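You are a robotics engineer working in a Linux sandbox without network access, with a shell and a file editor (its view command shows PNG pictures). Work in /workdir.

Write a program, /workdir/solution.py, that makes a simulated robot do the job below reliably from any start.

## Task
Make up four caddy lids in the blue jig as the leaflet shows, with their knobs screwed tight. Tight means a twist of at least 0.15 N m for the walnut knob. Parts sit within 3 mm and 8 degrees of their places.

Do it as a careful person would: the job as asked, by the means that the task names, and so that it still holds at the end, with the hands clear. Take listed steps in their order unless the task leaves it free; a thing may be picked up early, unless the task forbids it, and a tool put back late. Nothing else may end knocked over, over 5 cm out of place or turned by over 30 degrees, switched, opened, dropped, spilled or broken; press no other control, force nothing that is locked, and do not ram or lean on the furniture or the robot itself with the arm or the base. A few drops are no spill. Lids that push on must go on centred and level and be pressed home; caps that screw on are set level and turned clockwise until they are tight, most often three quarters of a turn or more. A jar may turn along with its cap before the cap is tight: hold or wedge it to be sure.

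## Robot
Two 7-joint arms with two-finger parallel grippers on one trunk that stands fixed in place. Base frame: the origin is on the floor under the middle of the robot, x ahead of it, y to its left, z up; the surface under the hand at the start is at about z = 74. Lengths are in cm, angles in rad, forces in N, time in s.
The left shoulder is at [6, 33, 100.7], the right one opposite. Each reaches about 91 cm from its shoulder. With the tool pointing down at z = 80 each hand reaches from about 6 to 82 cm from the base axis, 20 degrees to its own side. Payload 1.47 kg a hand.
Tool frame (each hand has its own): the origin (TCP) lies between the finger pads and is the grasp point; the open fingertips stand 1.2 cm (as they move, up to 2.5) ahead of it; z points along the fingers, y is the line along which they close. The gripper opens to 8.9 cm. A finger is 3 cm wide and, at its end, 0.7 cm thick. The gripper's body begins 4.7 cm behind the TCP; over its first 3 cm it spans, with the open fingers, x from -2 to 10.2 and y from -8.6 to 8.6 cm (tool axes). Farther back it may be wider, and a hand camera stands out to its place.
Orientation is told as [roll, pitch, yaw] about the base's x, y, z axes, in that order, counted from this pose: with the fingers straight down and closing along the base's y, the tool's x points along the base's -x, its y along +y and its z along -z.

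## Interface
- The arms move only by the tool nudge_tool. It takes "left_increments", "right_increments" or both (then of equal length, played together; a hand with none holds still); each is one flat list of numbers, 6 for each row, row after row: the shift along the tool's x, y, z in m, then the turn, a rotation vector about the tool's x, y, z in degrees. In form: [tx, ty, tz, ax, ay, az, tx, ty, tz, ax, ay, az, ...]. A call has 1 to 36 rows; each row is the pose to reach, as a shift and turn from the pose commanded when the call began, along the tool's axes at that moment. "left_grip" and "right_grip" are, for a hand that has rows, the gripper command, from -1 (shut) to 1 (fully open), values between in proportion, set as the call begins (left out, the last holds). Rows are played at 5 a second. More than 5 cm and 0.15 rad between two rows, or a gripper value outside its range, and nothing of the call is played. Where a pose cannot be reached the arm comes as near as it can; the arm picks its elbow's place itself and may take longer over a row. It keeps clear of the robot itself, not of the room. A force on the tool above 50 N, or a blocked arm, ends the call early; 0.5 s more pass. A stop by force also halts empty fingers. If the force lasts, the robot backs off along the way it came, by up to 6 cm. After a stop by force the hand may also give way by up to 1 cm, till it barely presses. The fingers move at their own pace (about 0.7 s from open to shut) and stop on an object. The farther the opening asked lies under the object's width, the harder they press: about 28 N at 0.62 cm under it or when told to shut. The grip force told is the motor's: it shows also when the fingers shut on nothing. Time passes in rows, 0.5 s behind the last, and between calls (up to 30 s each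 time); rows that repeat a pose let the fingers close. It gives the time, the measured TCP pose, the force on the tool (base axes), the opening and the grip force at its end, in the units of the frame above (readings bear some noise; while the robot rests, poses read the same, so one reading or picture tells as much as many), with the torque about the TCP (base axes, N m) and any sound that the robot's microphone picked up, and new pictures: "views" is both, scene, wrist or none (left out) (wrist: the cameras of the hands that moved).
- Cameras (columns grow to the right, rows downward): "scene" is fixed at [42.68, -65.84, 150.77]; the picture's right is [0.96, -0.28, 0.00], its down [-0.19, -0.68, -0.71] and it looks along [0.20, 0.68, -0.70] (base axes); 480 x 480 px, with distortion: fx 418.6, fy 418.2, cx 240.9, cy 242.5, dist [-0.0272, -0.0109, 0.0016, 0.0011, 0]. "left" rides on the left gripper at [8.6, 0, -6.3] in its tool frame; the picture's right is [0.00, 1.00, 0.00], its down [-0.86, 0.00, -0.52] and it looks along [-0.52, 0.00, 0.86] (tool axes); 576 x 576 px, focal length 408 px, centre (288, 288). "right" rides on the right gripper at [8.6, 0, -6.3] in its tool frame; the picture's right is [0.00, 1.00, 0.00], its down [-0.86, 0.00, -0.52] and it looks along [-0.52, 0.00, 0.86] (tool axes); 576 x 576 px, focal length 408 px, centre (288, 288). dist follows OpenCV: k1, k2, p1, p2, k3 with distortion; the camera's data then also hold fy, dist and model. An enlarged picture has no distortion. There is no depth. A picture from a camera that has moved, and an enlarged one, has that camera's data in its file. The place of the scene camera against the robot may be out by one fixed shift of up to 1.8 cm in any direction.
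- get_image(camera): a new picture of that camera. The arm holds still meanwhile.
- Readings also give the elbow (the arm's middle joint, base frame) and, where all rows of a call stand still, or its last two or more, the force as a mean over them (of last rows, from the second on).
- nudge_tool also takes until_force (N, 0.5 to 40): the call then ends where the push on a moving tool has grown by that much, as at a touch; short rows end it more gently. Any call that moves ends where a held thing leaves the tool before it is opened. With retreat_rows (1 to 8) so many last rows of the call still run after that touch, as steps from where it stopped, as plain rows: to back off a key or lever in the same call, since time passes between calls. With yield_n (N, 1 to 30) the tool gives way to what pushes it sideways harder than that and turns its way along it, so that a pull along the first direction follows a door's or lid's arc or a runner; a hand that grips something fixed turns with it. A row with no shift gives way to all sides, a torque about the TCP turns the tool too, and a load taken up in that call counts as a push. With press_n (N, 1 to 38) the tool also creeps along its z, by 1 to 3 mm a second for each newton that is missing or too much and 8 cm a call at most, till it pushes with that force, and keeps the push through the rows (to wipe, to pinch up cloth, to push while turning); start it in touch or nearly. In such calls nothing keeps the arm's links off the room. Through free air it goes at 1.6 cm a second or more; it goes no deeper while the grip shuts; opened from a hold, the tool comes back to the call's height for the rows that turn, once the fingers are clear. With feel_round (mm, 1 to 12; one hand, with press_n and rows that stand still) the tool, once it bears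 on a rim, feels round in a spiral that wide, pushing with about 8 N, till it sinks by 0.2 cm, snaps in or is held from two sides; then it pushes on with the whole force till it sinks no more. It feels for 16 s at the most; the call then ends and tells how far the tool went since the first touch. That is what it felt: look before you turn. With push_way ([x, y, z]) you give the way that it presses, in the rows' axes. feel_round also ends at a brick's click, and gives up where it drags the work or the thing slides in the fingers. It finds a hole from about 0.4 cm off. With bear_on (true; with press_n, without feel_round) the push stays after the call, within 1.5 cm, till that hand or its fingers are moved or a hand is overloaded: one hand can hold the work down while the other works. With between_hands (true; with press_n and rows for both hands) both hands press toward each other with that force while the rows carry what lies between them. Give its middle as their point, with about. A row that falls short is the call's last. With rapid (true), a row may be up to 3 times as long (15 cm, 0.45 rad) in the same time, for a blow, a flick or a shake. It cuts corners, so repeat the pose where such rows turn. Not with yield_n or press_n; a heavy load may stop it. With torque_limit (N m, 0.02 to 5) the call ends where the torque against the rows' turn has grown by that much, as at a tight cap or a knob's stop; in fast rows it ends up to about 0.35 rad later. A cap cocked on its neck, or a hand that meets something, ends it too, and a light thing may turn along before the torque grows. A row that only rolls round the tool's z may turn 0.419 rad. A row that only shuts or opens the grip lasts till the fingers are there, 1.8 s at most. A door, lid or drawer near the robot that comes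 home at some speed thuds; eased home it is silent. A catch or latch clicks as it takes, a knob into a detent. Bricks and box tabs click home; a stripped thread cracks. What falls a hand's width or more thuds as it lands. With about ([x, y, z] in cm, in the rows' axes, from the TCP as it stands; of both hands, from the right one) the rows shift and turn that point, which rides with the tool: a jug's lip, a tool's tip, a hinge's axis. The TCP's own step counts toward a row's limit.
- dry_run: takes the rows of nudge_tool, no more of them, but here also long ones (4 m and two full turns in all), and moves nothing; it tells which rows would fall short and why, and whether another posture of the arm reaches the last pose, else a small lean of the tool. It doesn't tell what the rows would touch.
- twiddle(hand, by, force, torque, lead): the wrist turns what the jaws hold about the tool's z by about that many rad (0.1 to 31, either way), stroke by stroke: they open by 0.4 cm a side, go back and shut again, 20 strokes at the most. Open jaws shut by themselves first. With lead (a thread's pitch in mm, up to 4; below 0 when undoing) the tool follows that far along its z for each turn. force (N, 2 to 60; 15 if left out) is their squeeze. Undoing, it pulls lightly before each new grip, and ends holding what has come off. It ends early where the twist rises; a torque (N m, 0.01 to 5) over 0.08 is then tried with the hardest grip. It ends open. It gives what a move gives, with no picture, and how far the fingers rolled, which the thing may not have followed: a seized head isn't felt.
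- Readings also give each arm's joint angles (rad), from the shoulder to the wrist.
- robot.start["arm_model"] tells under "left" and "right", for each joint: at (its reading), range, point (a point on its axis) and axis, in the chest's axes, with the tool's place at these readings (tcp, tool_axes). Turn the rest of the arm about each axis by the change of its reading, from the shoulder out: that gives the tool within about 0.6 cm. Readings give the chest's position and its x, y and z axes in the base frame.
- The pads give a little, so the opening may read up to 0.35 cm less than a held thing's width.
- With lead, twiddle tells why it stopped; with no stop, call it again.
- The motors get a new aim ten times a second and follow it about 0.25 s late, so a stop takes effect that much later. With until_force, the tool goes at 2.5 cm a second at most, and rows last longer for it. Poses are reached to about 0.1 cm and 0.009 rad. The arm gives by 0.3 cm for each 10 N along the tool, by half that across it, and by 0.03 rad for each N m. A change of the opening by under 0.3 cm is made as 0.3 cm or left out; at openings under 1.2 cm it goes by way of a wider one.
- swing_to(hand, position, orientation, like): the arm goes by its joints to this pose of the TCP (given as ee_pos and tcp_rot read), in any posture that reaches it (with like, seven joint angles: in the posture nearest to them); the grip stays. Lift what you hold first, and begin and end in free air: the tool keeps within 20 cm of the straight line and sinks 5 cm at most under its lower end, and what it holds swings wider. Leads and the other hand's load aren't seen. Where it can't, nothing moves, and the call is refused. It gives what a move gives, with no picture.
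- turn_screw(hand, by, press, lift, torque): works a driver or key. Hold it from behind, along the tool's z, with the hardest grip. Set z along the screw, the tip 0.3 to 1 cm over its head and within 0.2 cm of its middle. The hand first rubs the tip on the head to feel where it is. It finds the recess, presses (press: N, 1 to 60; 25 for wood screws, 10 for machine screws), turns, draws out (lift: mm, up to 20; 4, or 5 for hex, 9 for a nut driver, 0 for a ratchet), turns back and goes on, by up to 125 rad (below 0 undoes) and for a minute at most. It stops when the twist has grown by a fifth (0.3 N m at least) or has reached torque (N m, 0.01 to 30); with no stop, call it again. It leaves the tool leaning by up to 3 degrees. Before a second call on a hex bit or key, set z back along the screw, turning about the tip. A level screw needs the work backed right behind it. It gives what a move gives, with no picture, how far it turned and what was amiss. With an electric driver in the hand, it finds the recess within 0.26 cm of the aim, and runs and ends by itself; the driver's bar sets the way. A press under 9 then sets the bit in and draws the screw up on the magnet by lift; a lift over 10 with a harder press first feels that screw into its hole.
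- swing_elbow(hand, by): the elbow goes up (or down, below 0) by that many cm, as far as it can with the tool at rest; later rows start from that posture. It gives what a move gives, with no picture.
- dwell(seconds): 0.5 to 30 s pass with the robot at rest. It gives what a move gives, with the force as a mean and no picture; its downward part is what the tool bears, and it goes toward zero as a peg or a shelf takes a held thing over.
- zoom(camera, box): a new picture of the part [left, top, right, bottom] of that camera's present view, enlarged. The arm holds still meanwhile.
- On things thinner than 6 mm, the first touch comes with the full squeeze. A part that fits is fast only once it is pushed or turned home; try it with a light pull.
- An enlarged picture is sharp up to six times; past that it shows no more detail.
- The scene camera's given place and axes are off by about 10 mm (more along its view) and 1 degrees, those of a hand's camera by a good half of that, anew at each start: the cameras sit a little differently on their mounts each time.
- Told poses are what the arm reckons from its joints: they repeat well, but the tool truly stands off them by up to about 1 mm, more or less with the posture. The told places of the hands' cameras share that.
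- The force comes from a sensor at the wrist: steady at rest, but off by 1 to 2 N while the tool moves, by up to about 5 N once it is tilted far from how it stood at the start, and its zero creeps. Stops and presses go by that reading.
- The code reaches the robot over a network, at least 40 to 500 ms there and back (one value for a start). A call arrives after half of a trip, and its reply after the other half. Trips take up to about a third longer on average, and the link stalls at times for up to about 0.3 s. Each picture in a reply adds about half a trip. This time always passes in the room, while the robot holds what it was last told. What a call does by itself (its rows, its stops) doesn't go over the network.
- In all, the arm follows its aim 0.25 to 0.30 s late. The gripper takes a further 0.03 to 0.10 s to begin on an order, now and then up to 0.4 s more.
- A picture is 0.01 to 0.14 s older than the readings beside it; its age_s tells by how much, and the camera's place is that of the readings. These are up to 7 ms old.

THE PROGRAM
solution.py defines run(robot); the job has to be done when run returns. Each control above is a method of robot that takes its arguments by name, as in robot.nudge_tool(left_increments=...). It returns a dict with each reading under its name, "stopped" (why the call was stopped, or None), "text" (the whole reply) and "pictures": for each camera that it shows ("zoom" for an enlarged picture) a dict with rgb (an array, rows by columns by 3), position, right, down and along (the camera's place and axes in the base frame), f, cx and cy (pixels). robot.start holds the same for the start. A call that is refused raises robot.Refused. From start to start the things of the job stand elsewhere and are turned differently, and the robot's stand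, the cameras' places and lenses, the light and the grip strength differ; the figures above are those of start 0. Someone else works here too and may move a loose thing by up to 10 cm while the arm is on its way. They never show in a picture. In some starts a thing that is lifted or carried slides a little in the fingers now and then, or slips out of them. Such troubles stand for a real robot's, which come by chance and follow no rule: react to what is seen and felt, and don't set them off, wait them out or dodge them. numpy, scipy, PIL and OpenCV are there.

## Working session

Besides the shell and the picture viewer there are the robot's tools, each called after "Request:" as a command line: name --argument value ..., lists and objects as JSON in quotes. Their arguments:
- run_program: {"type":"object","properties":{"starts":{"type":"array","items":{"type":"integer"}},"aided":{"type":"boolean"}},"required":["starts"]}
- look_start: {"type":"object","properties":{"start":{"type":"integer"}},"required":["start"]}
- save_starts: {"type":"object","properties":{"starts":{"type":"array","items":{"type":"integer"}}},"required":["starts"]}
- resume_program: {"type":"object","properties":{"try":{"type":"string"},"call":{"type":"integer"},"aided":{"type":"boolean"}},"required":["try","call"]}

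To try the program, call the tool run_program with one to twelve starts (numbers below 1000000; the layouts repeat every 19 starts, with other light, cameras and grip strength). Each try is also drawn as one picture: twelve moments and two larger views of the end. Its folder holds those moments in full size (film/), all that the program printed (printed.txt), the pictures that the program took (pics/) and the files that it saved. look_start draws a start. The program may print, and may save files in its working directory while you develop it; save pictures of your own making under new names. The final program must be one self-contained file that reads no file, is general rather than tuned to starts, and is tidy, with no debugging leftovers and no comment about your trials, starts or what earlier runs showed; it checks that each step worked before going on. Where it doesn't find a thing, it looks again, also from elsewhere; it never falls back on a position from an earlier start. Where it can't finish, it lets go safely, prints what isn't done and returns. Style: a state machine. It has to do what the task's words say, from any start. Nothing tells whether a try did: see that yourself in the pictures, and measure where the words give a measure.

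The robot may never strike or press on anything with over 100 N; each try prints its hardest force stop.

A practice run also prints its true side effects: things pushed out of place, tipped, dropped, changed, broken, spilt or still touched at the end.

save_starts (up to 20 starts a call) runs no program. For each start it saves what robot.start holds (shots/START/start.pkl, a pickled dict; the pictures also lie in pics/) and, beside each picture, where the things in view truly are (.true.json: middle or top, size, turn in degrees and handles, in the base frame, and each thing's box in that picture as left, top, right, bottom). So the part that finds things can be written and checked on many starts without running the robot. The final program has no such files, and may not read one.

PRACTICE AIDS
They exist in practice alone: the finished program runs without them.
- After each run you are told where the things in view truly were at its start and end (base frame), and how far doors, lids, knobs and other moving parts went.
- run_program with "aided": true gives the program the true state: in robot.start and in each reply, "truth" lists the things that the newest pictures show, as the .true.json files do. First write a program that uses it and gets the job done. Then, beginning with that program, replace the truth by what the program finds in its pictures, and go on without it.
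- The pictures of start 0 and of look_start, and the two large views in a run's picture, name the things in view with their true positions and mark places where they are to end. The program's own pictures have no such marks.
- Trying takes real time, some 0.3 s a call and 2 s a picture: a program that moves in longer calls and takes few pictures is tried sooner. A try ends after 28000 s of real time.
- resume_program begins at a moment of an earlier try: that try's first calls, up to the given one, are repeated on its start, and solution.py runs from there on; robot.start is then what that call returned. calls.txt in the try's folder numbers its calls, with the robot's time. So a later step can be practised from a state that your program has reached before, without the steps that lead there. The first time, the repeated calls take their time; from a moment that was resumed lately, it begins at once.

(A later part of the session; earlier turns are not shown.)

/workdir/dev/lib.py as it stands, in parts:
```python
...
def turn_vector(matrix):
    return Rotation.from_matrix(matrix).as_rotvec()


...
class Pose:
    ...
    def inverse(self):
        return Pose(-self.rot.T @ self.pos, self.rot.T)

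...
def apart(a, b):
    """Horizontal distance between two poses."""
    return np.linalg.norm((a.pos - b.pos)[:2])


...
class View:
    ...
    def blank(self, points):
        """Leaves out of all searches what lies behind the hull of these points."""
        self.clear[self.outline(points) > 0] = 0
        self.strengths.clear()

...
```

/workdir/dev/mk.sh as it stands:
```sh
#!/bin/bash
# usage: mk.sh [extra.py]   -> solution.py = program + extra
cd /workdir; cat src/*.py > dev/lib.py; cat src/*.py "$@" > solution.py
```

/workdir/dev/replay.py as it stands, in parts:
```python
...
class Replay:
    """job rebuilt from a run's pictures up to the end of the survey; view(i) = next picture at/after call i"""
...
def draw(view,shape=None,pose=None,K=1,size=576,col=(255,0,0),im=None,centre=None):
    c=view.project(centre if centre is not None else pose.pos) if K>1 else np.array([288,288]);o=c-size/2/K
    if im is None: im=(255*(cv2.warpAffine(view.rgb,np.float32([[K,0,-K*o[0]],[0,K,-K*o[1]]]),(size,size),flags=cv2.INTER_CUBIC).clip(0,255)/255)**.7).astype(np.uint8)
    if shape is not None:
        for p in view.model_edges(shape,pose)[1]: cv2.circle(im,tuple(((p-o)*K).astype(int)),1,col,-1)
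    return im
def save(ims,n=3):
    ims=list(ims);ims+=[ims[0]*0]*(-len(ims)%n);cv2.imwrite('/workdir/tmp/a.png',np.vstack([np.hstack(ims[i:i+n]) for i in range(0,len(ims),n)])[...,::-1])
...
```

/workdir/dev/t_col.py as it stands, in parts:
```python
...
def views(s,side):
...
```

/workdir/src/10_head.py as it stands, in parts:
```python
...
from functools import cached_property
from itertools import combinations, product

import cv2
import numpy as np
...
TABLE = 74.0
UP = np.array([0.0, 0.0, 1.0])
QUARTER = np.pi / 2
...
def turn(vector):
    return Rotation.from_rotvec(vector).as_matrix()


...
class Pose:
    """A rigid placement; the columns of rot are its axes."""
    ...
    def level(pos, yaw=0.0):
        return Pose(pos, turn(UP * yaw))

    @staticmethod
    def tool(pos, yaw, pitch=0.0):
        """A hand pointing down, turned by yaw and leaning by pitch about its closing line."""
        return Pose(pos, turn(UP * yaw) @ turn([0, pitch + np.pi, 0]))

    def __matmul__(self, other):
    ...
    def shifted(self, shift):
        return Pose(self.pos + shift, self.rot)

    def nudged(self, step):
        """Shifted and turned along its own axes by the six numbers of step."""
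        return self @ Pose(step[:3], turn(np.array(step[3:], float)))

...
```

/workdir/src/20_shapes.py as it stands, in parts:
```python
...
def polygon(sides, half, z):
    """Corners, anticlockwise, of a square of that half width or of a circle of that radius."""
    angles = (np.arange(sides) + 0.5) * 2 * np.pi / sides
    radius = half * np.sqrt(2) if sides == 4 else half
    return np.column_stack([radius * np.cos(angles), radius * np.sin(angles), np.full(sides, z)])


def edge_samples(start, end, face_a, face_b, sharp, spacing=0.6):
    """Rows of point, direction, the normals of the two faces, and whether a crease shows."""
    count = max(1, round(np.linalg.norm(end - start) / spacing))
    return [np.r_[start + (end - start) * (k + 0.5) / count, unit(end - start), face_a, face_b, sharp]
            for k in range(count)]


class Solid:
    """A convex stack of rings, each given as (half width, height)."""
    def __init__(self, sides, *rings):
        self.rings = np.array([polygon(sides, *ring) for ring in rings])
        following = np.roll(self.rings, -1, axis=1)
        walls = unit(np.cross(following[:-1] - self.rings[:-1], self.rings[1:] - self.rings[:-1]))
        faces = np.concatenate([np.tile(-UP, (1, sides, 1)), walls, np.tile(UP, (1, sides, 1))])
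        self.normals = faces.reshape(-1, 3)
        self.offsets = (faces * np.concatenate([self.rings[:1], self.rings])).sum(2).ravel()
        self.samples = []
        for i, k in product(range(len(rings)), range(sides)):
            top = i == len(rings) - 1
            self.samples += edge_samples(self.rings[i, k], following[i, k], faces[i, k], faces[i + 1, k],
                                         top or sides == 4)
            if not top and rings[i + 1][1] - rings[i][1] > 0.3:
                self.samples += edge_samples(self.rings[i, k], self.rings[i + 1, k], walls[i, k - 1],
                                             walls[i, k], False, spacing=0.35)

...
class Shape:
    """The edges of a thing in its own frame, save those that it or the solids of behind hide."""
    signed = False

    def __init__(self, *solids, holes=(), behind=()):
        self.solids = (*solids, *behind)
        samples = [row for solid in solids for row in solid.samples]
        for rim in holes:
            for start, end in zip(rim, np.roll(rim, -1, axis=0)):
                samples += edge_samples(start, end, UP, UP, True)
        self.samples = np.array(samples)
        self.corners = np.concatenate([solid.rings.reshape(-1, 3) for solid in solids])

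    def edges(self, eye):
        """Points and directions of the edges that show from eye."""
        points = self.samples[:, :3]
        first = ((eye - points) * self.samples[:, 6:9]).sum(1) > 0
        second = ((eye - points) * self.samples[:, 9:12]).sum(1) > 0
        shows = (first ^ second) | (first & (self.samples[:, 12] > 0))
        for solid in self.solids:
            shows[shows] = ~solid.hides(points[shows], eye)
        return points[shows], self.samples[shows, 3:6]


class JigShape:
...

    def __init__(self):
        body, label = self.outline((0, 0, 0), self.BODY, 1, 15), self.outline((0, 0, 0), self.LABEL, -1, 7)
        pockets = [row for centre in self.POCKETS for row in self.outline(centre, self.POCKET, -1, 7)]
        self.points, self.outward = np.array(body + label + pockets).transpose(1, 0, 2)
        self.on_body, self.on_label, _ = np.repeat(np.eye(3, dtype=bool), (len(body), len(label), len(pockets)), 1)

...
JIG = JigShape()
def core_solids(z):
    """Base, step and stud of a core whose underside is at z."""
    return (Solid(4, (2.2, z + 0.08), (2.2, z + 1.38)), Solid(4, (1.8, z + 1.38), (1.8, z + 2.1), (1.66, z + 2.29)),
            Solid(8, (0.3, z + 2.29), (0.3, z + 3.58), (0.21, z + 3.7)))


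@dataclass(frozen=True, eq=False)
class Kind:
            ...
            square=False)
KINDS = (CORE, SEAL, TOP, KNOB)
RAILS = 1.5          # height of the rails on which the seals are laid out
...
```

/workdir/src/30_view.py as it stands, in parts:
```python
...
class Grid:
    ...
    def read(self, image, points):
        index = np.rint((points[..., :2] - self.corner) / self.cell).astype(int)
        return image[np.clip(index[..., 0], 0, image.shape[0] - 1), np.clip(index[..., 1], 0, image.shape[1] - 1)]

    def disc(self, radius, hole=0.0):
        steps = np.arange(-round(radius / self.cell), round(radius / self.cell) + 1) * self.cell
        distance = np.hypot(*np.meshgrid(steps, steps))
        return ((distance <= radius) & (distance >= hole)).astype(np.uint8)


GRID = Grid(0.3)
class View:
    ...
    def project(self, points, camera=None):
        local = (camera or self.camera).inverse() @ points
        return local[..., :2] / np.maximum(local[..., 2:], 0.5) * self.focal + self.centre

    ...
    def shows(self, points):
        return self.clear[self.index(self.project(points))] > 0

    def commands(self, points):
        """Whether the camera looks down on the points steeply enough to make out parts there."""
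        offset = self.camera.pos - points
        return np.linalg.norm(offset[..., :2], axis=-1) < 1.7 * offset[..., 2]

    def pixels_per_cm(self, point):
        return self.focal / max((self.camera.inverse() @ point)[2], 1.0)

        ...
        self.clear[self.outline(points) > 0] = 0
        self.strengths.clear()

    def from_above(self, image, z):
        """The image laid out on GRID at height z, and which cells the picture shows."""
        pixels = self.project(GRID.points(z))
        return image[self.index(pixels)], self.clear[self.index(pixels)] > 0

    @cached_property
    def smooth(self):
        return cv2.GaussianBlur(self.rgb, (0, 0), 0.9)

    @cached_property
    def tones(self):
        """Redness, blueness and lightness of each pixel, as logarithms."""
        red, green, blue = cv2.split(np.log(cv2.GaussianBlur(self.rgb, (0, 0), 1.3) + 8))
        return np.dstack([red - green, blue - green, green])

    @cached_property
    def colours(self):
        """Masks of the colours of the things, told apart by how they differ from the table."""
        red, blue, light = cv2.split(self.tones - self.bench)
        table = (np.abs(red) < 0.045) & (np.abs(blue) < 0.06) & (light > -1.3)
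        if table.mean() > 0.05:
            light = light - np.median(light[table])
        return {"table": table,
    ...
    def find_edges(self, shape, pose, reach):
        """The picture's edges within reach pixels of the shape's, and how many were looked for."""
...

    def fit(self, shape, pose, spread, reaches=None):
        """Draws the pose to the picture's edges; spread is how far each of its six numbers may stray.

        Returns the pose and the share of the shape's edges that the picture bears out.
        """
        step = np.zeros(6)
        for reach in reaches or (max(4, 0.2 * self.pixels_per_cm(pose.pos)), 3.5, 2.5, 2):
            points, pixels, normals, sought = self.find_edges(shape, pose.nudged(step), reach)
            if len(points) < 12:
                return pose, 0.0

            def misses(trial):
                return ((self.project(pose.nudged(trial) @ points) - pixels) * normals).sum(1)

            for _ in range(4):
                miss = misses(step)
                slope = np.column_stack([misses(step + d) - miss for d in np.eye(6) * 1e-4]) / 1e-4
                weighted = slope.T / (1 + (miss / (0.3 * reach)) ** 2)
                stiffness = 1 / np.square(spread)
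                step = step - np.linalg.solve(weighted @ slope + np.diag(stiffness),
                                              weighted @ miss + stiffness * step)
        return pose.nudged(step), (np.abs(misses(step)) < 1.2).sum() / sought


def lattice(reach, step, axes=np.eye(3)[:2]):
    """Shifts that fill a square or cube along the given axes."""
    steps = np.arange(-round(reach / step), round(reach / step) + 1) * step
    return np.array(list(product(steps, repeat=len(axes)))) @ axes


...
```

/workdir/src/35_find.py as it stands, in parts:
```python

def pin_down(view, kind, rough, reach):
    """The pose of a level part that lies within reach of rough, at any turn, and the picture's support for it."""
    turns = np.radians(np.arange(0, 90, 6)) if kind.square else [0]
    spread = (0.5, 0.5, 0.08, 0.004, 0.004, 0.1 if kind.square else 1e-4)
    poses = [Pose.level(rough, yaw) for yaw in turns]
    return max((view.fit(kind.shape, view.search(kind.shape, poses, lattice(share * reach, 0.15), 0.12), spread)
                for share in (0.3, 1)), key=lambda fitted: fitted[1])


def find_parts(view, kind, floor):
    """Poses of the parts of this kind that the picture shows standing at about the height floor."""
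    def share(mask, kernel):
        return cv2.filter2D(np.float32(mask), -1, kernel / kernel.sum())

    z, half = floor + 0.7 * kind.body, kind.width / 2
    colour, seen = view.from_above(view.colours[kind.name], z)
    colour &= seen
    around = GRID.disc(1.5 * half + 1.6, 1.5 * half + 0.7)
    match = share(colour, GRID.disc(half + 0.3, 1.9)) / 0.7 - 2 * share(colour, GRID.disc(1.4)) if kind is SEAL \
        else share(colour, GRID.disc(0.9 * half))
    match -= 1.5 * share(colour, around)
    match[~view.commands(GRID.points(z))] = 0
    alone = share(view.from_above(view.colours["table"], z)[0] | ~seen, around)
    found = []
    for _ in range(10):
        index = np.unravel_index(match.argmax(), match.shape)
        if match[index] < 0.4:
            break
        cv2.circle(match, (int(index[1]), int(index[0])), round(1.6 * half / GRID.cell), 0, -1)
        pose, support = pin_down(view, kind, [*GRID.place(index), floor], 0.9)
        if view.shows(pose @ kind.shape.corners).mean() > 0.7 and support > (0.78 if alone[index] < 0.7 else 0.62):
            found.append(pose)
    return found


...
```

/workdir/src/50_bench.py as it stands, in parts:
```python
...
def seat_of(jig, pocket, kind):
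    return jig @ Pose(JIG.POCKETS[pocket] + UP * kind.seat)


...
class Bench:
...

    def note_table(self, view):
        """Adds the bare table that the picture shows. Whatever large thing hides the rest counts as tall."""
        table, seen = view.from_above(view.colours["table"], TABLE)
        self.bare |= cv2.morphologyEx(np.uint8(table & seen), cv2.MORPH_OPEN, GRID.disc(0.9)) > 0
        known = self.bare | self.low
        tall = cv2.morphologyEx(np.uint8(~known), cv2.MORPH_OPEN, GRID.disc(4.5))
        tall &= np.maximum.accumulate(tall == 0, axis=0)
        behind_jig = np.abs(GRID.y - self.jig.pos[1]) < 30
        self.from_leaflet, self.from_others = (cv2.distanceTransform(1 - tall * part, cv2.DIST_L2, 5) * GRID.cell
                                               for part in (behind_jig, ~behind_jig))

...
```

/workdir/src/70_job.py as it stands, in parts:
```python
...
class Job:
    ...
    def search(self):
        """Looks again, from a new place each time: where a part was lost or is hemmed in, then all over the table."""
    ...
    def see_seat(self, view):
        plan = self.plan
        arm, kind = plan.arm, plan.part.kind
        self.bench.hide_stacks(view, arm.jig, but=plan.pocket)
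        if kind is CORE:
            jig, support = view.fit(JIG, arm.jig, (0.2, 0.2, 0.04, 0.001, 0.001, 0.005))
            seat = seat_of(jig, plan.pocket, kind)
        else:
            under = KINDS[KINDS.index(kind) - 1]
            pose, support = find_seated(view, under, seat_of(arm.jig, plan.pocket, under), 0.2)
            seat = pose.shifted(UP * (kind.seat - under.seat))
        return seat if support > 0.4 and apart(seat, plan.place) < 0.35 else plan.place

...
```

View /workdir/tmp/a.png

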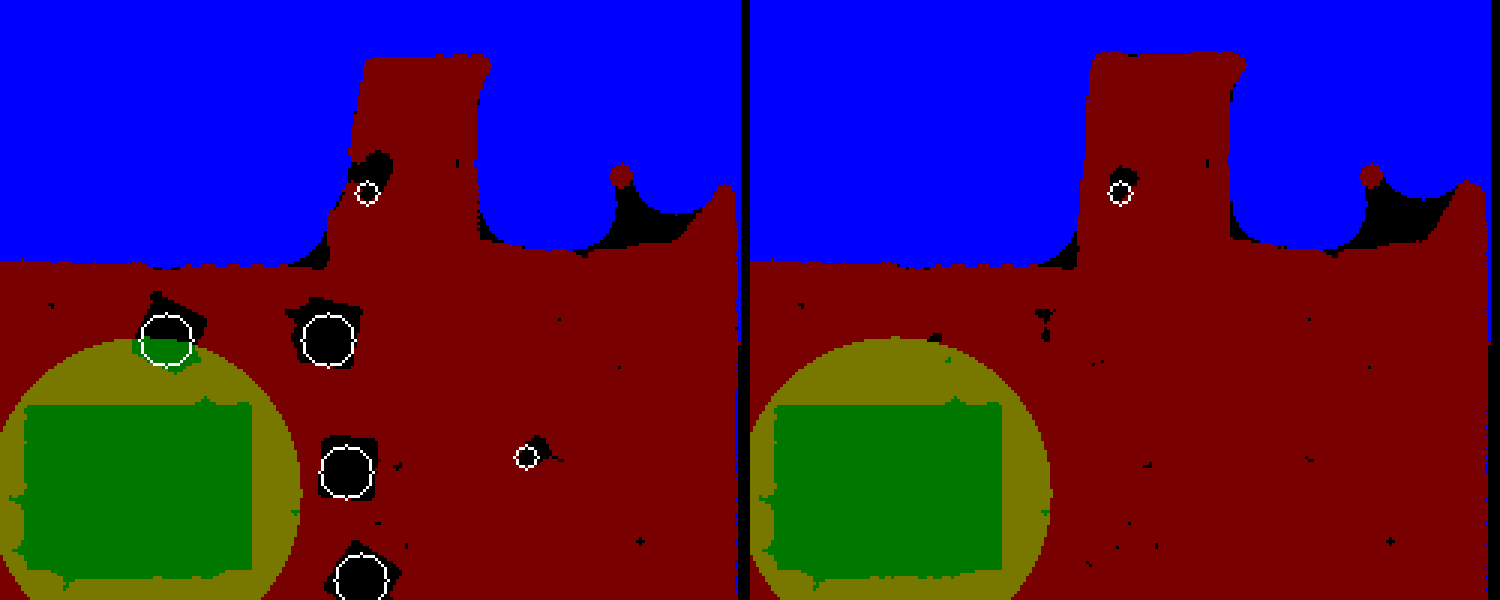

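```bash
cd /workdir; cp -r src tmp/src_v1; python - <<'E'
import re
def sub(f,a,b,n=1):
    s=open(f).read(); assert a in s,(f,a); open(f,'w').write(s.replace(a,b) if n==0 else s.replace(a,b,n))
f='src/10_head.py'
sub(f,'''    def tool(pos, yaw, pitch=0.0):
        """A hand pointing down, turned by yaw and leaning by pitch about its closing line."""
        return Pose(pos, turn(UP * yaw) @ turn([0, pitch + np.pi, 0]))
''','''    def tool(pos, yaw, pitch=0.0, roll=0.0):
        """A hand pointing down and turned by yaw. Its closing line slopes by roll; pitch lifts the camera's side."""
        return Pose(pos, turn(UP * yaw) @ turn([roll, 0, 0]) @ turn([0, pitch + np.pi, 0]))
''')
f='src/20_shapes.py'
sub(f,'''                                         top or sides == 4)''','''                                         top or i == 0 or sides == 4)''')
sub(f,'''    """The edges of a thing in its own frame, save those that it or the solids of behind hide."""
    signed = False

    def __init__(self, *solids, holes=(), behind=()):
        self.solids = (*solids, *behind)
        samples = [row for solid in solids for row in solid.samples]
        for rim in holes:
            for start, end in zip(rim, np.roll(rim, -1, axis=0)):
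                samples += edge_samples(start, end, UP, UP, True)
        self.samples = np.array(samples)
''','''    """The edges of a thing in its own frame. holes are rims on its upper face, hollows on its underside."""
    signed = False

    def __init__(self, *solids, holes=(), hollows=()):
        self.solids, self.holes = solids, holes
        samples = [row for solid in solids for row in solid.samples]
        for rims, face in ((holes, UP), (hollows, -UP)):
            for rim in rims:
                for start, end in zip(rim, np.roll(rim, -1, axis=0)):
                    samples += edge_samples(start, end, face, face, True)
        self.samples = np.array(samples)
''')
s=open(f).read()
s=s[:s.index('@dataclass(frozen=True, eq=False)')]+'''@dataclass(frozen=True)
class Grip:
    """Two opposite faces that the fingers can close on. The frame's y runs through their middles."""
    frame: Pose
    width: float
    halves: tuple       # the faces' half sizes along the frame's x and z
    cost: float = 0.0


def side_grips(count, width, half, low, high):
    return [Grip(Pose.level(UP * (low + high) / 2, yaw), width, (half, (high - low) / 2))
            for yaw in np.arange(count) * 2 * np.pi / count]


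@dataclass(frozen=True, eq=False)
class Kind:
    """A kind of part. Its frame's origin is the middle of its underside, and heights count from there."""
    name: str
    shape: Shape        # on its own
    seated: Shape       # as it shows on the parts that went in before it
    grips: list         # the usual one first
    body: float         # height without the stud
    height: float       # height with the stud
    seat: float         # how far over the pocket's floor it comes to rest
    lead_in: float      # how far over its seat it may first touch
    hover: float        # how far back from its seat it lets the camera see past it
    tip_height: float   # the fingertips' lowest point
    squeeze: float      # how far under its width the fingers are asked to go
    topple: float       # the greatest tilt from which it surely settles upright
    square: bool = True

    @property
    def width(self):
        return self.grips[0].width

    @property
    def middle(self):
        return UP * self.body / 2


CORE_SHAPE = Shape(*core_solids(0))
RING, LID = Solid(4, (2.55, 0), (2.55, 0.5)), Solid(4, (2.8, 0), (2.8, 1.2))
KNOB_SHAPE = Shape(Solid(24, (0.87, 0), (0.87, 0.4)), Solid(24, (0.87, 0.4), (1.3, 0.85), (1.3, 2.2), (1.03, 2.6)))
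WALL_GRIPS = [Grip(Pose.level(UP * 0.25, yaw) @ Pose((0, side * 2.2, 0)), 0.7, (0.6, 0.25), cost=1.5)
              for yaw, side in product(np.arange(4) * QUARTER, (1, -1))]
END_GRIPS = [Grip(Pose(UP * 1.3, turn([side * QUARTER, 0, 0])), 2.6, (0.6, 0.6), cost=1.0) for side in (1, -1)]

CORE = Kind("core", CORE_SHAPE, CORE_SHAPE, side_grips(4, 4.4, 2.2, 0.08, 1.38),
            body=2.3, height=3.7, seat=0.0, lead_in=0.7, hover=7.0, tip_height=0.8, squeeze=1.6, topple=0.9)
SEAL = Kind("seal", Shape(RING, holes=[polygon(4, 1.845, 0.5)]), Shape(RING, core_solids(-1.4)[2]),
            side_grips(4, 5.1, 2.55, 0, 0.5) + WALL_GRIPS,
            body=0.5, height=0.5, seat=1.4, lead_in=0.9, hover=6.0, tip_height=-0.4, squeeze=0.7, topple=1.0)
TOP = Kind("top", Shape(LID, holes=[polygon(12, 0.4, 1.2)], hollows=[polygon(4, 1.85, 0)]),
           Shape(LID, core_solids(-1.9)[2]), side_grips(4, 5.6, 2.8, 0, 1.2),
           body=1.2, height=1.2, seat=1.9, lead_in=1.8, hover=6.0, tip_height=0.25, squeeze=1.2, topple=1.0)
KNOB = Kind("knob", KNOB_SHAPE, KNOB_SHAPE, side_grips(24, 2.6, 0.5, 0.85, 2.2) + END_GRIPS,
            body=2.6, height=2.6, seat=3.63, lead_in=0.2, hover=3.5, tip_height=0.5, squeeze=2.6, topple=0.3,
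            square=False)
'''+s[s.index('KINDS = (CORE'):]
open(f,'w').write(s)

f='src/30_view.py'
s=open(f).read()
a=s.index('    def fit(self, shape'); b=s.index('def lattice')
s=s[:a].rstrip()+'''


def fit(views, shape, pose, spread, reaches=None):
    """Draws the pose to the pictures' edges; spread is how far each of its six numbers may stray.

    Returns the pose and the share of the shape's edges that the pictures bear out.
    """
    step, stiffness = np.zeros(6), 1 / np.square(spread)
    for reach in reaches or (max(4, 0.2 * views[0].pixels_per_cm(pose.pos)), 3.5, 2.5, 2):
        edges = [view.find_edges(shape, pose.nudged(step), reach) for view in views]

        def misses(trial):
            moved = pose.nudged(trial)
            return np.concatenate([((view.project(moved @ points) - pixels) * normals).sum(1)
                                   for view, (points, pixels, normals, _) in zip(views, edges)])

        if len(misses(step)) < 12:
            return pose, 0.0
        for _ in range(4):
            miss = misses(step)
            slope = np.column_stack([misses(step + d) - miss for d in np.eye(6) * 1e-4]) / 1e-4
            weighted = slope.T / (1 + (miss / (0.3 * reach)) ** 2)
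            step = step - np.linalg.solve(weighted @ slope + np.diag(stiffness), weighted @ miss + stiffness * step)
    return pose.nudged(step), (np.abs(misses(step)) < 1.2).sum() / sum(sought for *_, sought in edges)


'''+s[b:]
s=s.replace('view.fit(','fit([view], ')
s=s.replace('''    @cached_property
    def smooth(self):''','''    @cached_property
    def ground(self):
        """For each pixel, the point at the table's height that it looks at."""
        rows, columns = np.indices(self.clear.shape)
        rays = np.dstack([(np.dstack([columns, rows]) - self.centre) / self.focal, np.ones_like(rows)])
        rays = rays @ self.camera.rot.T
        return self.camera.pos + rays * (TABLE - self.camera.pos[2]) / np.minimum(rays[..., 2:], -0.05)

    @cached_property
    def smooth(self):''')
open(f,'w').write(s)

f='src/35_find.py'
s=open(f).read().replace('view.fit(','fit([view], ')
s=s.replace('''def pin_down(''','''def share(mask, kernel):
    """For each cell, how much of the kernel round it the mask fills."""
    return cv2.filter2D(np.float32(mask), -1, kernel / kernel.sum())


def peaks(match, least, spacing):
    """Yields the best cells of match in turn, spacing cm apart, down to the value least."""
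    for _ in range(10):
        index = np.unravel_index(match.argmax(), match.shape)
        if match[index] < least:
            return
        cv2.circle(match, (int(index[1]), int(index[0])), round(spacing / GRID.cell), 0, -1)
        yield index


def pin_down(''')
s=s.replace('''    def share(mask, kernel):
        return cv2.filter2D(np.float32(mask), -1, kernel / kernel.sum())

''','')
s=s.replace('''    for _ in range(10):
        index = np.unravel_index(match.argmax(), match.shape)
        if match[index] < 0.4:
            break
        cv2.circle(match, (int(index[1]), int(index[0])), round(1.6 * half / GRID.cell), 0, -1)
        pose, support''','''    for index in peaks(match, 0.4, 1.6 * half):
        pose, support''')
s=s.replace('''    return max((fit([view], kind.shape, view.search(kind.shape, poses, lattice(share * reach, 0.15), 0.12), spread)
                for share in (0.3, 1)), key=lambda fitted: fitted[1])''','''    starts = [view.search(kind.shape, poses, lattice(within, 0.15), 0.12) for within in (0.3 * reach, reach)]
    return max((fit([view], kind.shape, start, spread) for start in starts), key=lambda fitted: fitted[1])''')
s=s.replace('''    return fit([view], kind.seated, pose, (0.3, 0.3, play / 3, play / 30, play / 30, 0.05 if kind.square else 1e-4))''','''    spread = (0.3, 0.3, play / 3, play / 30, play / 30, 0.05 if kind.square else 1e-4)
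    return fit([view], kind.seated, pose, spread)''')
s+='''

def find_clues(views, evidence, kind):
    """Points at which the pictures agree on a patch of the kind's colour that nothing known accounts for."""
    half = kind.width / 2
    heights = TABLE + np.arange(0.5, 5.6) if len(views) > 1 else [TABLE + 1.3]
    matches = []
    for z in heights:
        match, count = 0, 0
        for view, speaks in zip(views, evidence):
            colour, seen = view.from_above(speaks > 0.5, z)
            seen &= view.commands(GRID.points(z))
            colour &= seen
            match = match + share(colour, GRID.disc(1.15 * half)) - share(colour, GRID.disc(2.2 * half, 1.5 * half))
            count = count + seen
        matches.append(match / np.maximum(count, 0.7 * len(views)))
    levels = np.argmax(matches, axis=0)
    return [np.r_[GRID.place(index), heights[levels[index]]]
            for index in peaks(np.max(matches, axis=0), 0.1 if kind is SEAL else 0.2, 1.5 * half)]


class Window:
    """The evidence of one picture round a point, against which silhouettes are tried at several shifts."""
    PIXELS, HALF, PLAY = 5, 27, 16      # per cm; half the size of a silhouette; how far it may be shifted

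    def __init__(self, view, evidence, point, shifts):
        self.view, self.origin, self.scale = view, view.project(point), self.PIXELS / view.pixels_per_cm(point)
        corner = self.HALF + self.PLAY - self.scale * self.origin
        self.evidence = cv2.warpAffine(cv2.GaussianBlur(evidence, (0, 0), 0.4 / self.scale),
                                       np.column_stack([self.scale * np.eye(2), corner]),
                                       (2 * (self.HALF + self.PLAY) + 1,) * 2)
        self.offsets = self.PLAY + np.clip(np.rint(self.place(point + shifts)).astype(int), -self.PLAY, self.PLAY)

    def place(self, points):
        return (self.view.project(points) - self.origin) * self.scale

    def scores(self, shape, pose):
        """For each shift, the evidence that the shape's silhouette covers, in square cm."""
        silhouette = np.zeros((2 * self.HALF + 1,) * 2, np.float32)
        solids = [(solid.rings.reshape(-1, 3), 1) for solid in shape.solids[:2]]
        for points, value in solids + [(rim, 0) for rim in shape.holes]:
            hull = cv2.convexHull(np.rint(16 * (self.place(pose @ points) + self.HALF)).astype(np.int32))
            cv2.fillConvexPoly(silhouette, hull, value, shift=4)
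        covered = cv2.matchTemplate(self.evidence, silhouette, cv2.TM_CCORR)
        return covered[self.offsets[:, 1], self.offsets[:, 0]] / self.PIXELS ** 2


def attitudes(kind):
    """Yields, for each way that the part's axis may point, its turns about that axis."""
    spins = np.radians(np.arange(0, 90, 15)) if kind.square else [0]
    for tilt in np.radians(np.arange(0, 91 if kind is SEAL else 181, 15)):
        for heading in np.linspace(0, 2 * np.pi, max(1, round(24 * np.sin(tilt))), endpoint=False):
            yield [turn(UP * heading) @ turn([0, tilt, 0]) @ turn(UP * (spin - heading * kind.square))
                   for spin in spins]


def find_astray(views, evidence, kind, point):
    """The pose of a part that lies in any attitude about a point, and the pictures' support for it."""
    shifts = lattice(1.5, 0.25, np.eye(3))
    windows = [Window(view, speaks, point, shifts) for view, speaks in zip(views, evidence)]

    def placed(rot):
        pose = Pose(point - rot @ kind.middle, rot)
        scores = sum(window.scores(kind.shape, pose) for window in windows)
        scores[(pose @ kind.shape.corners)[:, 2].min() + shifts[:, 2] < TABLE - 0.6] = -np.inf
        return scores.max(), pose.shifted(shifts[scores.argmax()])

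    def fitted(rough):
        spread = (0.5, 0.5, 0.5, 0.2, 0.2, 0.2 if kind.square else 1e-4)
        pose, support = fit(views, kind.shape, rough, spread, reaches=(8, 6, 4, 3, 2))
        nearest = np.linalg.norm(shifts - (pose @ kind.middle - point), axis=1).argmin()
        centred = pose.shifted(-shifts[nearest])
        cover = np.mean([window.scores(kind.shape, centred)[nearest] for window in windows]) / kind.width ** 2
        edges = [view.find_edges(kind.shape, pose, 1.5) for view in views]
        borne = np.mean([len(points) - 0.4 * sought for points, _, _, sought in edges]) / len(kind.shape.samples)
        return cover + 2 * borne, pose, support, cover

    rough = sorted((max(map(placed, rots), key=itemgetter(0)) for rots in attitudes(kind)), key=itemgetter(0))
    return sorted((fitted(pose) for _, pose in rough[-30:]), key=itemgetter(0))[::-1]
'''
s=s.replace('key=lambda fitted: fitted[1]','key=itemgetter(1)')
open(f,'w').write(s)
sub('src/10_head.py','from itertools import combinations, product\n','from itertools import combinations, product\nfrom operator import itemgetter\n')

f='src/50_bench.py'
sub(f,'''    def note_table(self, view):''','''    def standing(self):
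        """The kind and pose of every part whose place is known."""
        return [(part.kind, part.pose) for part in self.loose] + [
            (kind, seat_of(self.jig, pocket, kind)) for pocket, count in enumerate(self.stacks) for kind in KINDS[:count]]

    def evidence(self, view, kind):
        """For each pixel, how much it speaks for or against a part of this kind that is not yet known: -1 to 1."""
        alike, hidden = ~GRID.read(self.surface, view.ground), np.zeros_like(view.clear)
        for other, pose in self.standing():
            outline = view.outline(pose @ (other.shape.corners * 1.06 - UP * 0.05))
            hidden |= outline
            alike |= (outline > 0) & (other is kind)
        if kind is SEAL:
            for patch in JIG.PALE_PATCHES:
                alike |= view.outline(self.jig @ patch) > 0
        return np.float32(np.where(view.colours[kind.name], ~alike, 0.6 * hidden - 1) * view.clear)

    def note_table(self, view):''')
sub(f,'''        known = self.bare | self.low
        tall = cv2.morphologyEx(np.uint8(~known), cv2.MORPH_OPEN, GRID.disc(4.5))
''','''        unknown = np.uint8(~(self.bare | self.low))
        tall = (cv2.morphologyEx(unknown, cv2.MORPH_OPEN, GRID.disc(4.5))
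                | cv2.morphologyEx(unknown, cv2.MORPH_OPEN, np.ones_like(GRID.disc(4.2))))
        self.surface = tall == 0
''')
sub('src/20_shapes.py','''
    def __init__(self):
        body, label''','''    PALE_PATCHES = [np.array(list(product((-x, x), ys, zs))) for x, ys, zs in (
        (9.2, (8.5, 11.7), (-0.8, 0)), (9.2, (-8.5, -11.7), (-0.8, 0)), (0.95, (-2.65, 2.65), (0.7, 0.75)))]

    def __init__(self):
        body, label''')
sub('src/70_job.py','view.fit(','fit([view], ',0)
E
dev/mk.sh dev/wrap.py
cat > dev/t_ast.py <<'E'
from replay import *
ims=[]
for run,kind,idx,stacks,near in (('010_start7',SEAL,(159,196,199,202),[2,1,2,2],(60,-8)),('010_start23',CORE,(83,109,143,148),[0,0,0,0],(46,20))):
    r=Replay(run);b=r.job.bench;b.stacks=stacks
    b.loose=[p for p in b.loose if p.kind is not kind]
    V=[]
    for i in range(idx[1],len(r.log)):
        if r.log[i][0]=='get_image':
            v=r.view(i);p=np.array([*near,75.])
            if v.shows(p+lattice(3,3)).all() and v.commands(p): V.append(v);print(i,(v.camera.pos-p).round(),end=' ')
        if len(V)>6: break
    V=V[:1]+V[-2:] if len(V)>3 else V
    if kind is CORE: b.stacks=[0,0,1,0]
    else: b.stacks=[2,1,2,2]
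    ev=[b.evidence(v,kind) for v in V];t=time.time();cl=find_clues(V,ev,kind);print('\n',cl,time.time()-t)
    c=min(cl,key=lambda c:np.linalg.norm(c[:2]-near));t=time.time();res=find_astray(V,ev,kind,c);print(time.time()-t)
    for m,p,s,cv in res[:30:3]: print(f'{m:.2f} {s:.2f} {cv:.2f}',p@kind.middle,np.degrees(p.tilt).round(),p.rot[:,2])
    ims+=[draw(v,kind.shape,res[0][1],3,384) for v in V]+[cv2.resize(np.dstack([(ev[0]*127+128).astype(np.uint8)]*3),(384,384))]
save(ims,4)
E
cd dev; OMP_NUM_THREADS=1 python t_ast.py 2>&1 | tail -40
```

```text
196 [-5.  5. 33.] 205 [-16.   0.  31.] 210 [-16.  17.  32.] 224 [-2.  1. 31.] 237 [ 1. 13. 27.] 246 [-10.   7.  26.] 265 [ 5.  7. 26.] 
 [array([59.7, -8.2, 76.5]), array([ 61.8, -27.7,  74.5]), array([ 66.6, -26.2,  74.5]), array([ 60. , -24.1,  78.5])] 0.5735812187194824
1.607130527496338
1.01 0.94 0.08 [59.87 -8.14 76.56] 19.0 [ 0.05 -0.32  0.94]
1.00 0.94 0.08 [59.87 -8.14 76.56] 19.0 [ 0.05 -0.32  0.94]
0.74 0.73 0.06 [59.85 -8.01 76.58] 14.0 [ 0.05 -0.23  0.97]
0.53 0.54 0.04 [59.84 -7.94 76.56] 9.0 [ 0.01 -0.16  0.99]
0.43 0.48 0.01 [59.81 -7.88 76.37] 4.0 [0.06 0.02 1.  ]
0.38 0.43 0.01 [59.79 -7.85 76.27] 5.0 [-0.02  0.09  1.  ]
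0.31 0.43 -0.03 [59.94 -8.53 75.56] 50.0 [-0.01  0.77  0.64]
0.25 0.35 -0.01 [59.91 -7.95 76.49] 38.0 [-0.3   0.54  0.79]
0.22 0.36 -0.01 [59.95 -8.08 76.33] 41.0 [-0.22  0.62  0.75]
0.20 0.36 -0.00 [59.66 -7.75 77.05] 23.0 [-0.38 -0.06  0.92]
109 [-20.   2.  29.] 143 [  5. -11.  30.] 156 [ -6. -14.  30.] 159 [-5.  1. 30.] 200 [ 2. -4. 25.] 
 [array([49.5, 21.8, 75.5]), array([63.3, 10.7, 75.5]), array([46.2, 21.5, 79.5]), array([60. , 11.9, 79.5]), array([44.1, 33.2, 74.5]), array([41.1, 31.4, 78.5])] 0.5841083526611328
2.4833903312683105
0.50 0.31 0.49 [48.29 21.55 77.02] 48.0 [-0.6  -0.43  0.67]
0.47 0.27 0.46 [48.21 21.53 77.16] 48.0 [-0.68 -0.29  0.67]
0.46 0.36 0.40 [48.09 21.5  77.42] 130.0 [ 0.43 -0.63 -0.64]
0.41 0.27 0.43 [48.08 21.38 77.26] 62.0 [-0.53 -0.7   0.47]
0.39 0.31 0.37 [47.8 21.5 77.6] 108.0 [ 0.67 -0.68 -0.3 ]
0.37 0.33 0.32 [47.66 21.48 77.75] 115.0 [ 0.53 -0.73 -0.42]
0.34 0.25 0.37 [47.93 21.56 77.94] 127.0 [ 0.08 -0.79 -0.61]
0.31 0.24 0.38 [47.91 21.32 77.67] 66.0 [-0.71 -0.58  0.4 ]
0.28 0.25 0.40 [48.06 21.17 77.72] 69.0 [-0.18 -0.92  0.36]
0.25 0.20 0.38 [47.98 21.3  77.5 ] 85.0 [-0.53 -0.84  0.09]
```

View /workdir/tmp/a.png

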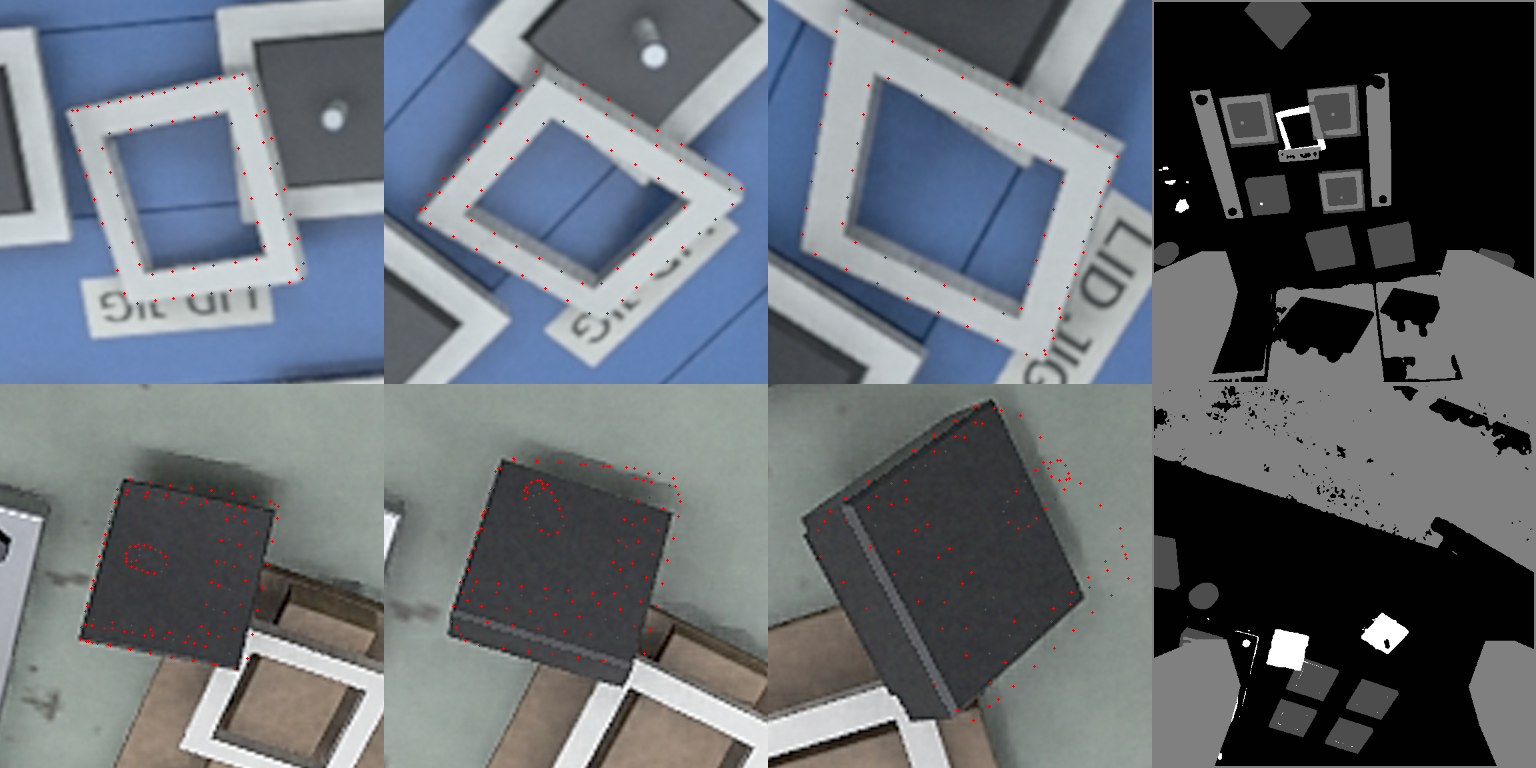

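```bash
cd /workdir; python - <<'E'
f='src/35_find.py'
s=open(f).read()
s=s[:s.index('def find_astray')]+'''def match_silhouettes(views, evidence, kind, point):
    """Rough poses of a part near a point, one for each way that its axis may point, the likeliest first."""
    shifts = lattice(1.5, 0.25, np.eye(3))
    windows = [Window(view, speaks, point, shifts) for view, speaks in zip(views, evidence)]

    def placed(rot):
        pose = Pose(point - rot @ kind.middle, rot)
        scores = sum(window.scores(kind.shape, pose) for window in windows)
        scores[(pose @ kind.shape.corners)[:, 2].min() + shifts[:, 2] < TABLE - 0.6] = -np.inf
        return -scores.max(), pose.shifted(shifts[scores.argmax()])

    best = [min(map(placed, rots), key=itemgetter(0)) for rots in attitudes(kind)]
    return [pose for _, pose in sorted(best, key=itemgetter(0))]


def find_astray(views, evidence, kind, point):
    """The pose of a part that lies in any attitude about a point, and the pictures' support for it."""
    def fitted(rough):
        spread = (0.5, 0.5, 0.5, 0.2, 0.2, 0.2 if kind.square else 1e-4)
        pose, support = fit(views, kind.shape, rough, spread, reaches=(8, 6, 4, 3, 2))
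        cover = np.mean([Window(view, speaks, pose @ kind.middle, np.zeros((1, 3))).scores(kind.shape, pose)
                         for view, speaks in zip(views, evidence)]) / kind.width ** 2
        edges = [view.find_edges(kind.shape, pose, 1.5) for view in views]
        borne = np.mean([len(points) - 0.4 * sought for points, _, _, sought in edges]) / len(kind.shape.samples)
        return cover + 2 * borne, pose, support, cover

    for _ in range(3):
        poses = match_silhouettes(views, evidence, kind, point)
        shift = poses[0] @ kind.middle - point
        point = point + shift
        if np.abs(shift).max() < 0.8:
            break
    return sorted(map(fitted, poses[:30]), key=itemgetter(0))[::-1]
'''
open(f,'w').write(s)
E
dev/mk.sh dev/wrap.py; cd dev; OMP_NUM_THREADS=1 python t_ast.py 2>&1 | tail -12
```

```text
 [array([49.5, 21.8, 75.5]), array([63.3, 10.7, 75.5]), array([46.2, 21.5, 79.5]), array([60. , 11.9, 79.5]), array([44.1, 33.2, 74.5]), array([41.1, 31.4, 78.5])] 0.5838758945465088
6.035250186920166
1.21 0.93 0.93 [49.33 21.72 75.93] 133.0 [ 0.73  0.05 -0.68]
1.21 0.93 0.93 [49.33 21.72 75.93] 133.0 [ 0.73  0.05 -0.68]
0.99 0.54 0.85 [49.18 21.73 76.31] 106.0 [ 0.96  0.08 -0.28]
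0.95 0.37 0.87 [48.75 21.68 76.47] 48.0 [-0.74 -0.05  0.67]
0.95 0.42 0.87 [48.77 21.68 76.51] 43.0 [-0.68 -0.06  0.73]
0.94 0.33 0.84 [48.89 21.81 76.54] 32.0 [-0.48  0.21  0.85]
0.90 0.33 0.90 [49.33 21.7  76.13] 9.0 [ 0.15 -0.05  0.99]
0.90 0.32 0.88 [49.32 21.73 76.19] 12.0 [0.15 0.15 0.98]
0.89 0.33 0.83 [48.87 21.49 76.57] 39.0 [-0.42 -0.47  0.78]
0.86 0.34 0.81 [48.89 21.46 76.64] 47.0 [-0.28 -0.68  0.68]
```

View /workdir/tmp/a.png

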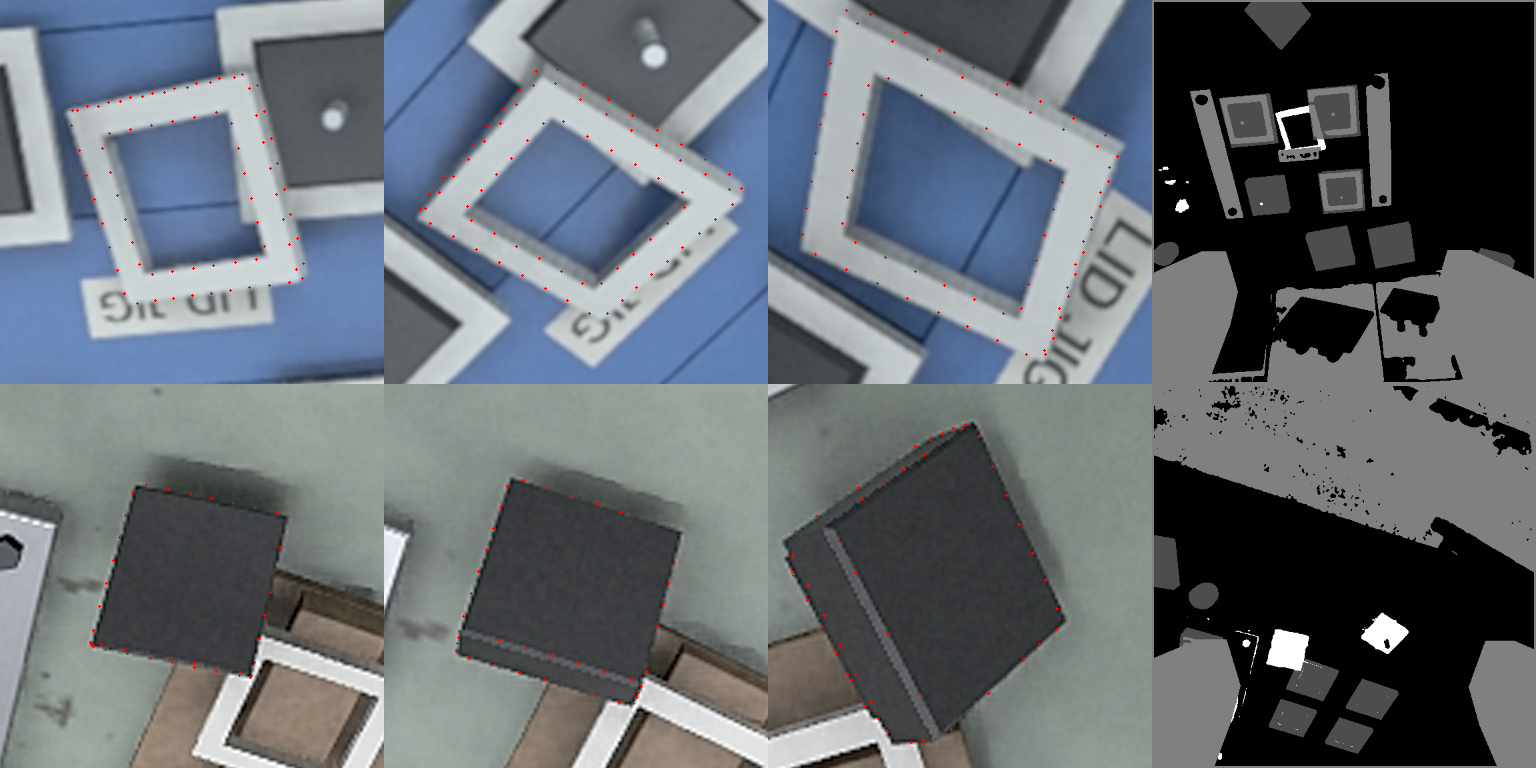

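```bash
cd /workdir; cat > dev/t_pull.py <<'E'
from replay import *
import re
ims=[]
for run in ('009_start4','010_start0','010_start5'):
    r=Replay(run)
    tr=open(f'../runs/{run}/trace.txt').read()
    for m in list(re.finditer(r'#(\d+)-(\d+) start_thread',tr))[:4 if run!='010_start0' else 2]:
        v=r.view(int(m[1]));a=r.arm
        before=r.log[r.i-3][2][a.side+'_ee_pos'][2]
        pk=min(range(4),key=lambda k:apart(seat_of(a.jig,k,TOP),a.pose))
        rest=seat_of(a.jig,pk,TOP);knob=Pose.level(a.pose@np.array([0,0,3.0]))
        v.blank(knob@(KNOB.shape.corners*1.25))
        t=time.time()
        p=v.search(TOP.shape,[rest.shifted(UP*0.2)],lattice(0.35,0.05,np.eye(3)),0.05)
        q,s=fit([v],TOP.shape,p,(0.3,0.3,0.3,0.02,0.02,0.03))
        o=rest.inverse()@q
        print(run,m[1],f'lift {a.pose.pos[2]-before:.2f}',(rest.inverse()@p).pos,o.pos,np.degrees(turn_vector(o.rot)),f'{s:.2f} {time.time()-t:.1f}')
        ims.append(draw(v,TOP.shape,q,1.6,384,centre=q.pos+UP))
save(ims,5)
E
cd dev; OMP_NUM_THREADS=1 python t_pull.py 2>&1 | tail -12
```

```text
009_start4 248 lift 0.44 [0.1  0.1  0.45] [0.1  0.09 0.47] [-0.55 -1.91 -0.91] 0.86 0.1
010_start0 260 lift 0.31 [0.15 0.1  0.2 ] [0.16 0.09 0.37] [ 0.12  0.51 -0.34] 1.00 0.1
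010_start0 316 lift 0.48 [0.3  0.15 0.5 ] [0.2  0.15 0.55] [ 0.21  1.4  -0.72] 0.82 0.0
010_start5 250 lift 0.35 [ 0.1  -0.    0.25] [ 0.1  -0.02  0.33] [ 0.07  0.72 -0.38] 0.97 0.1
010_start5 301 lift 0.38 [0.15 0.1  0.3 ] [0.12 0.05 0.37] [-0.47  1.32  0.41] 1.00 0.1
010_start5 352 lift 0.32 [0.2  0.05 0.4 ] [0.15 0.06 0.4 ] [-0.35  1.12  0.19] 0.97 0.1
```

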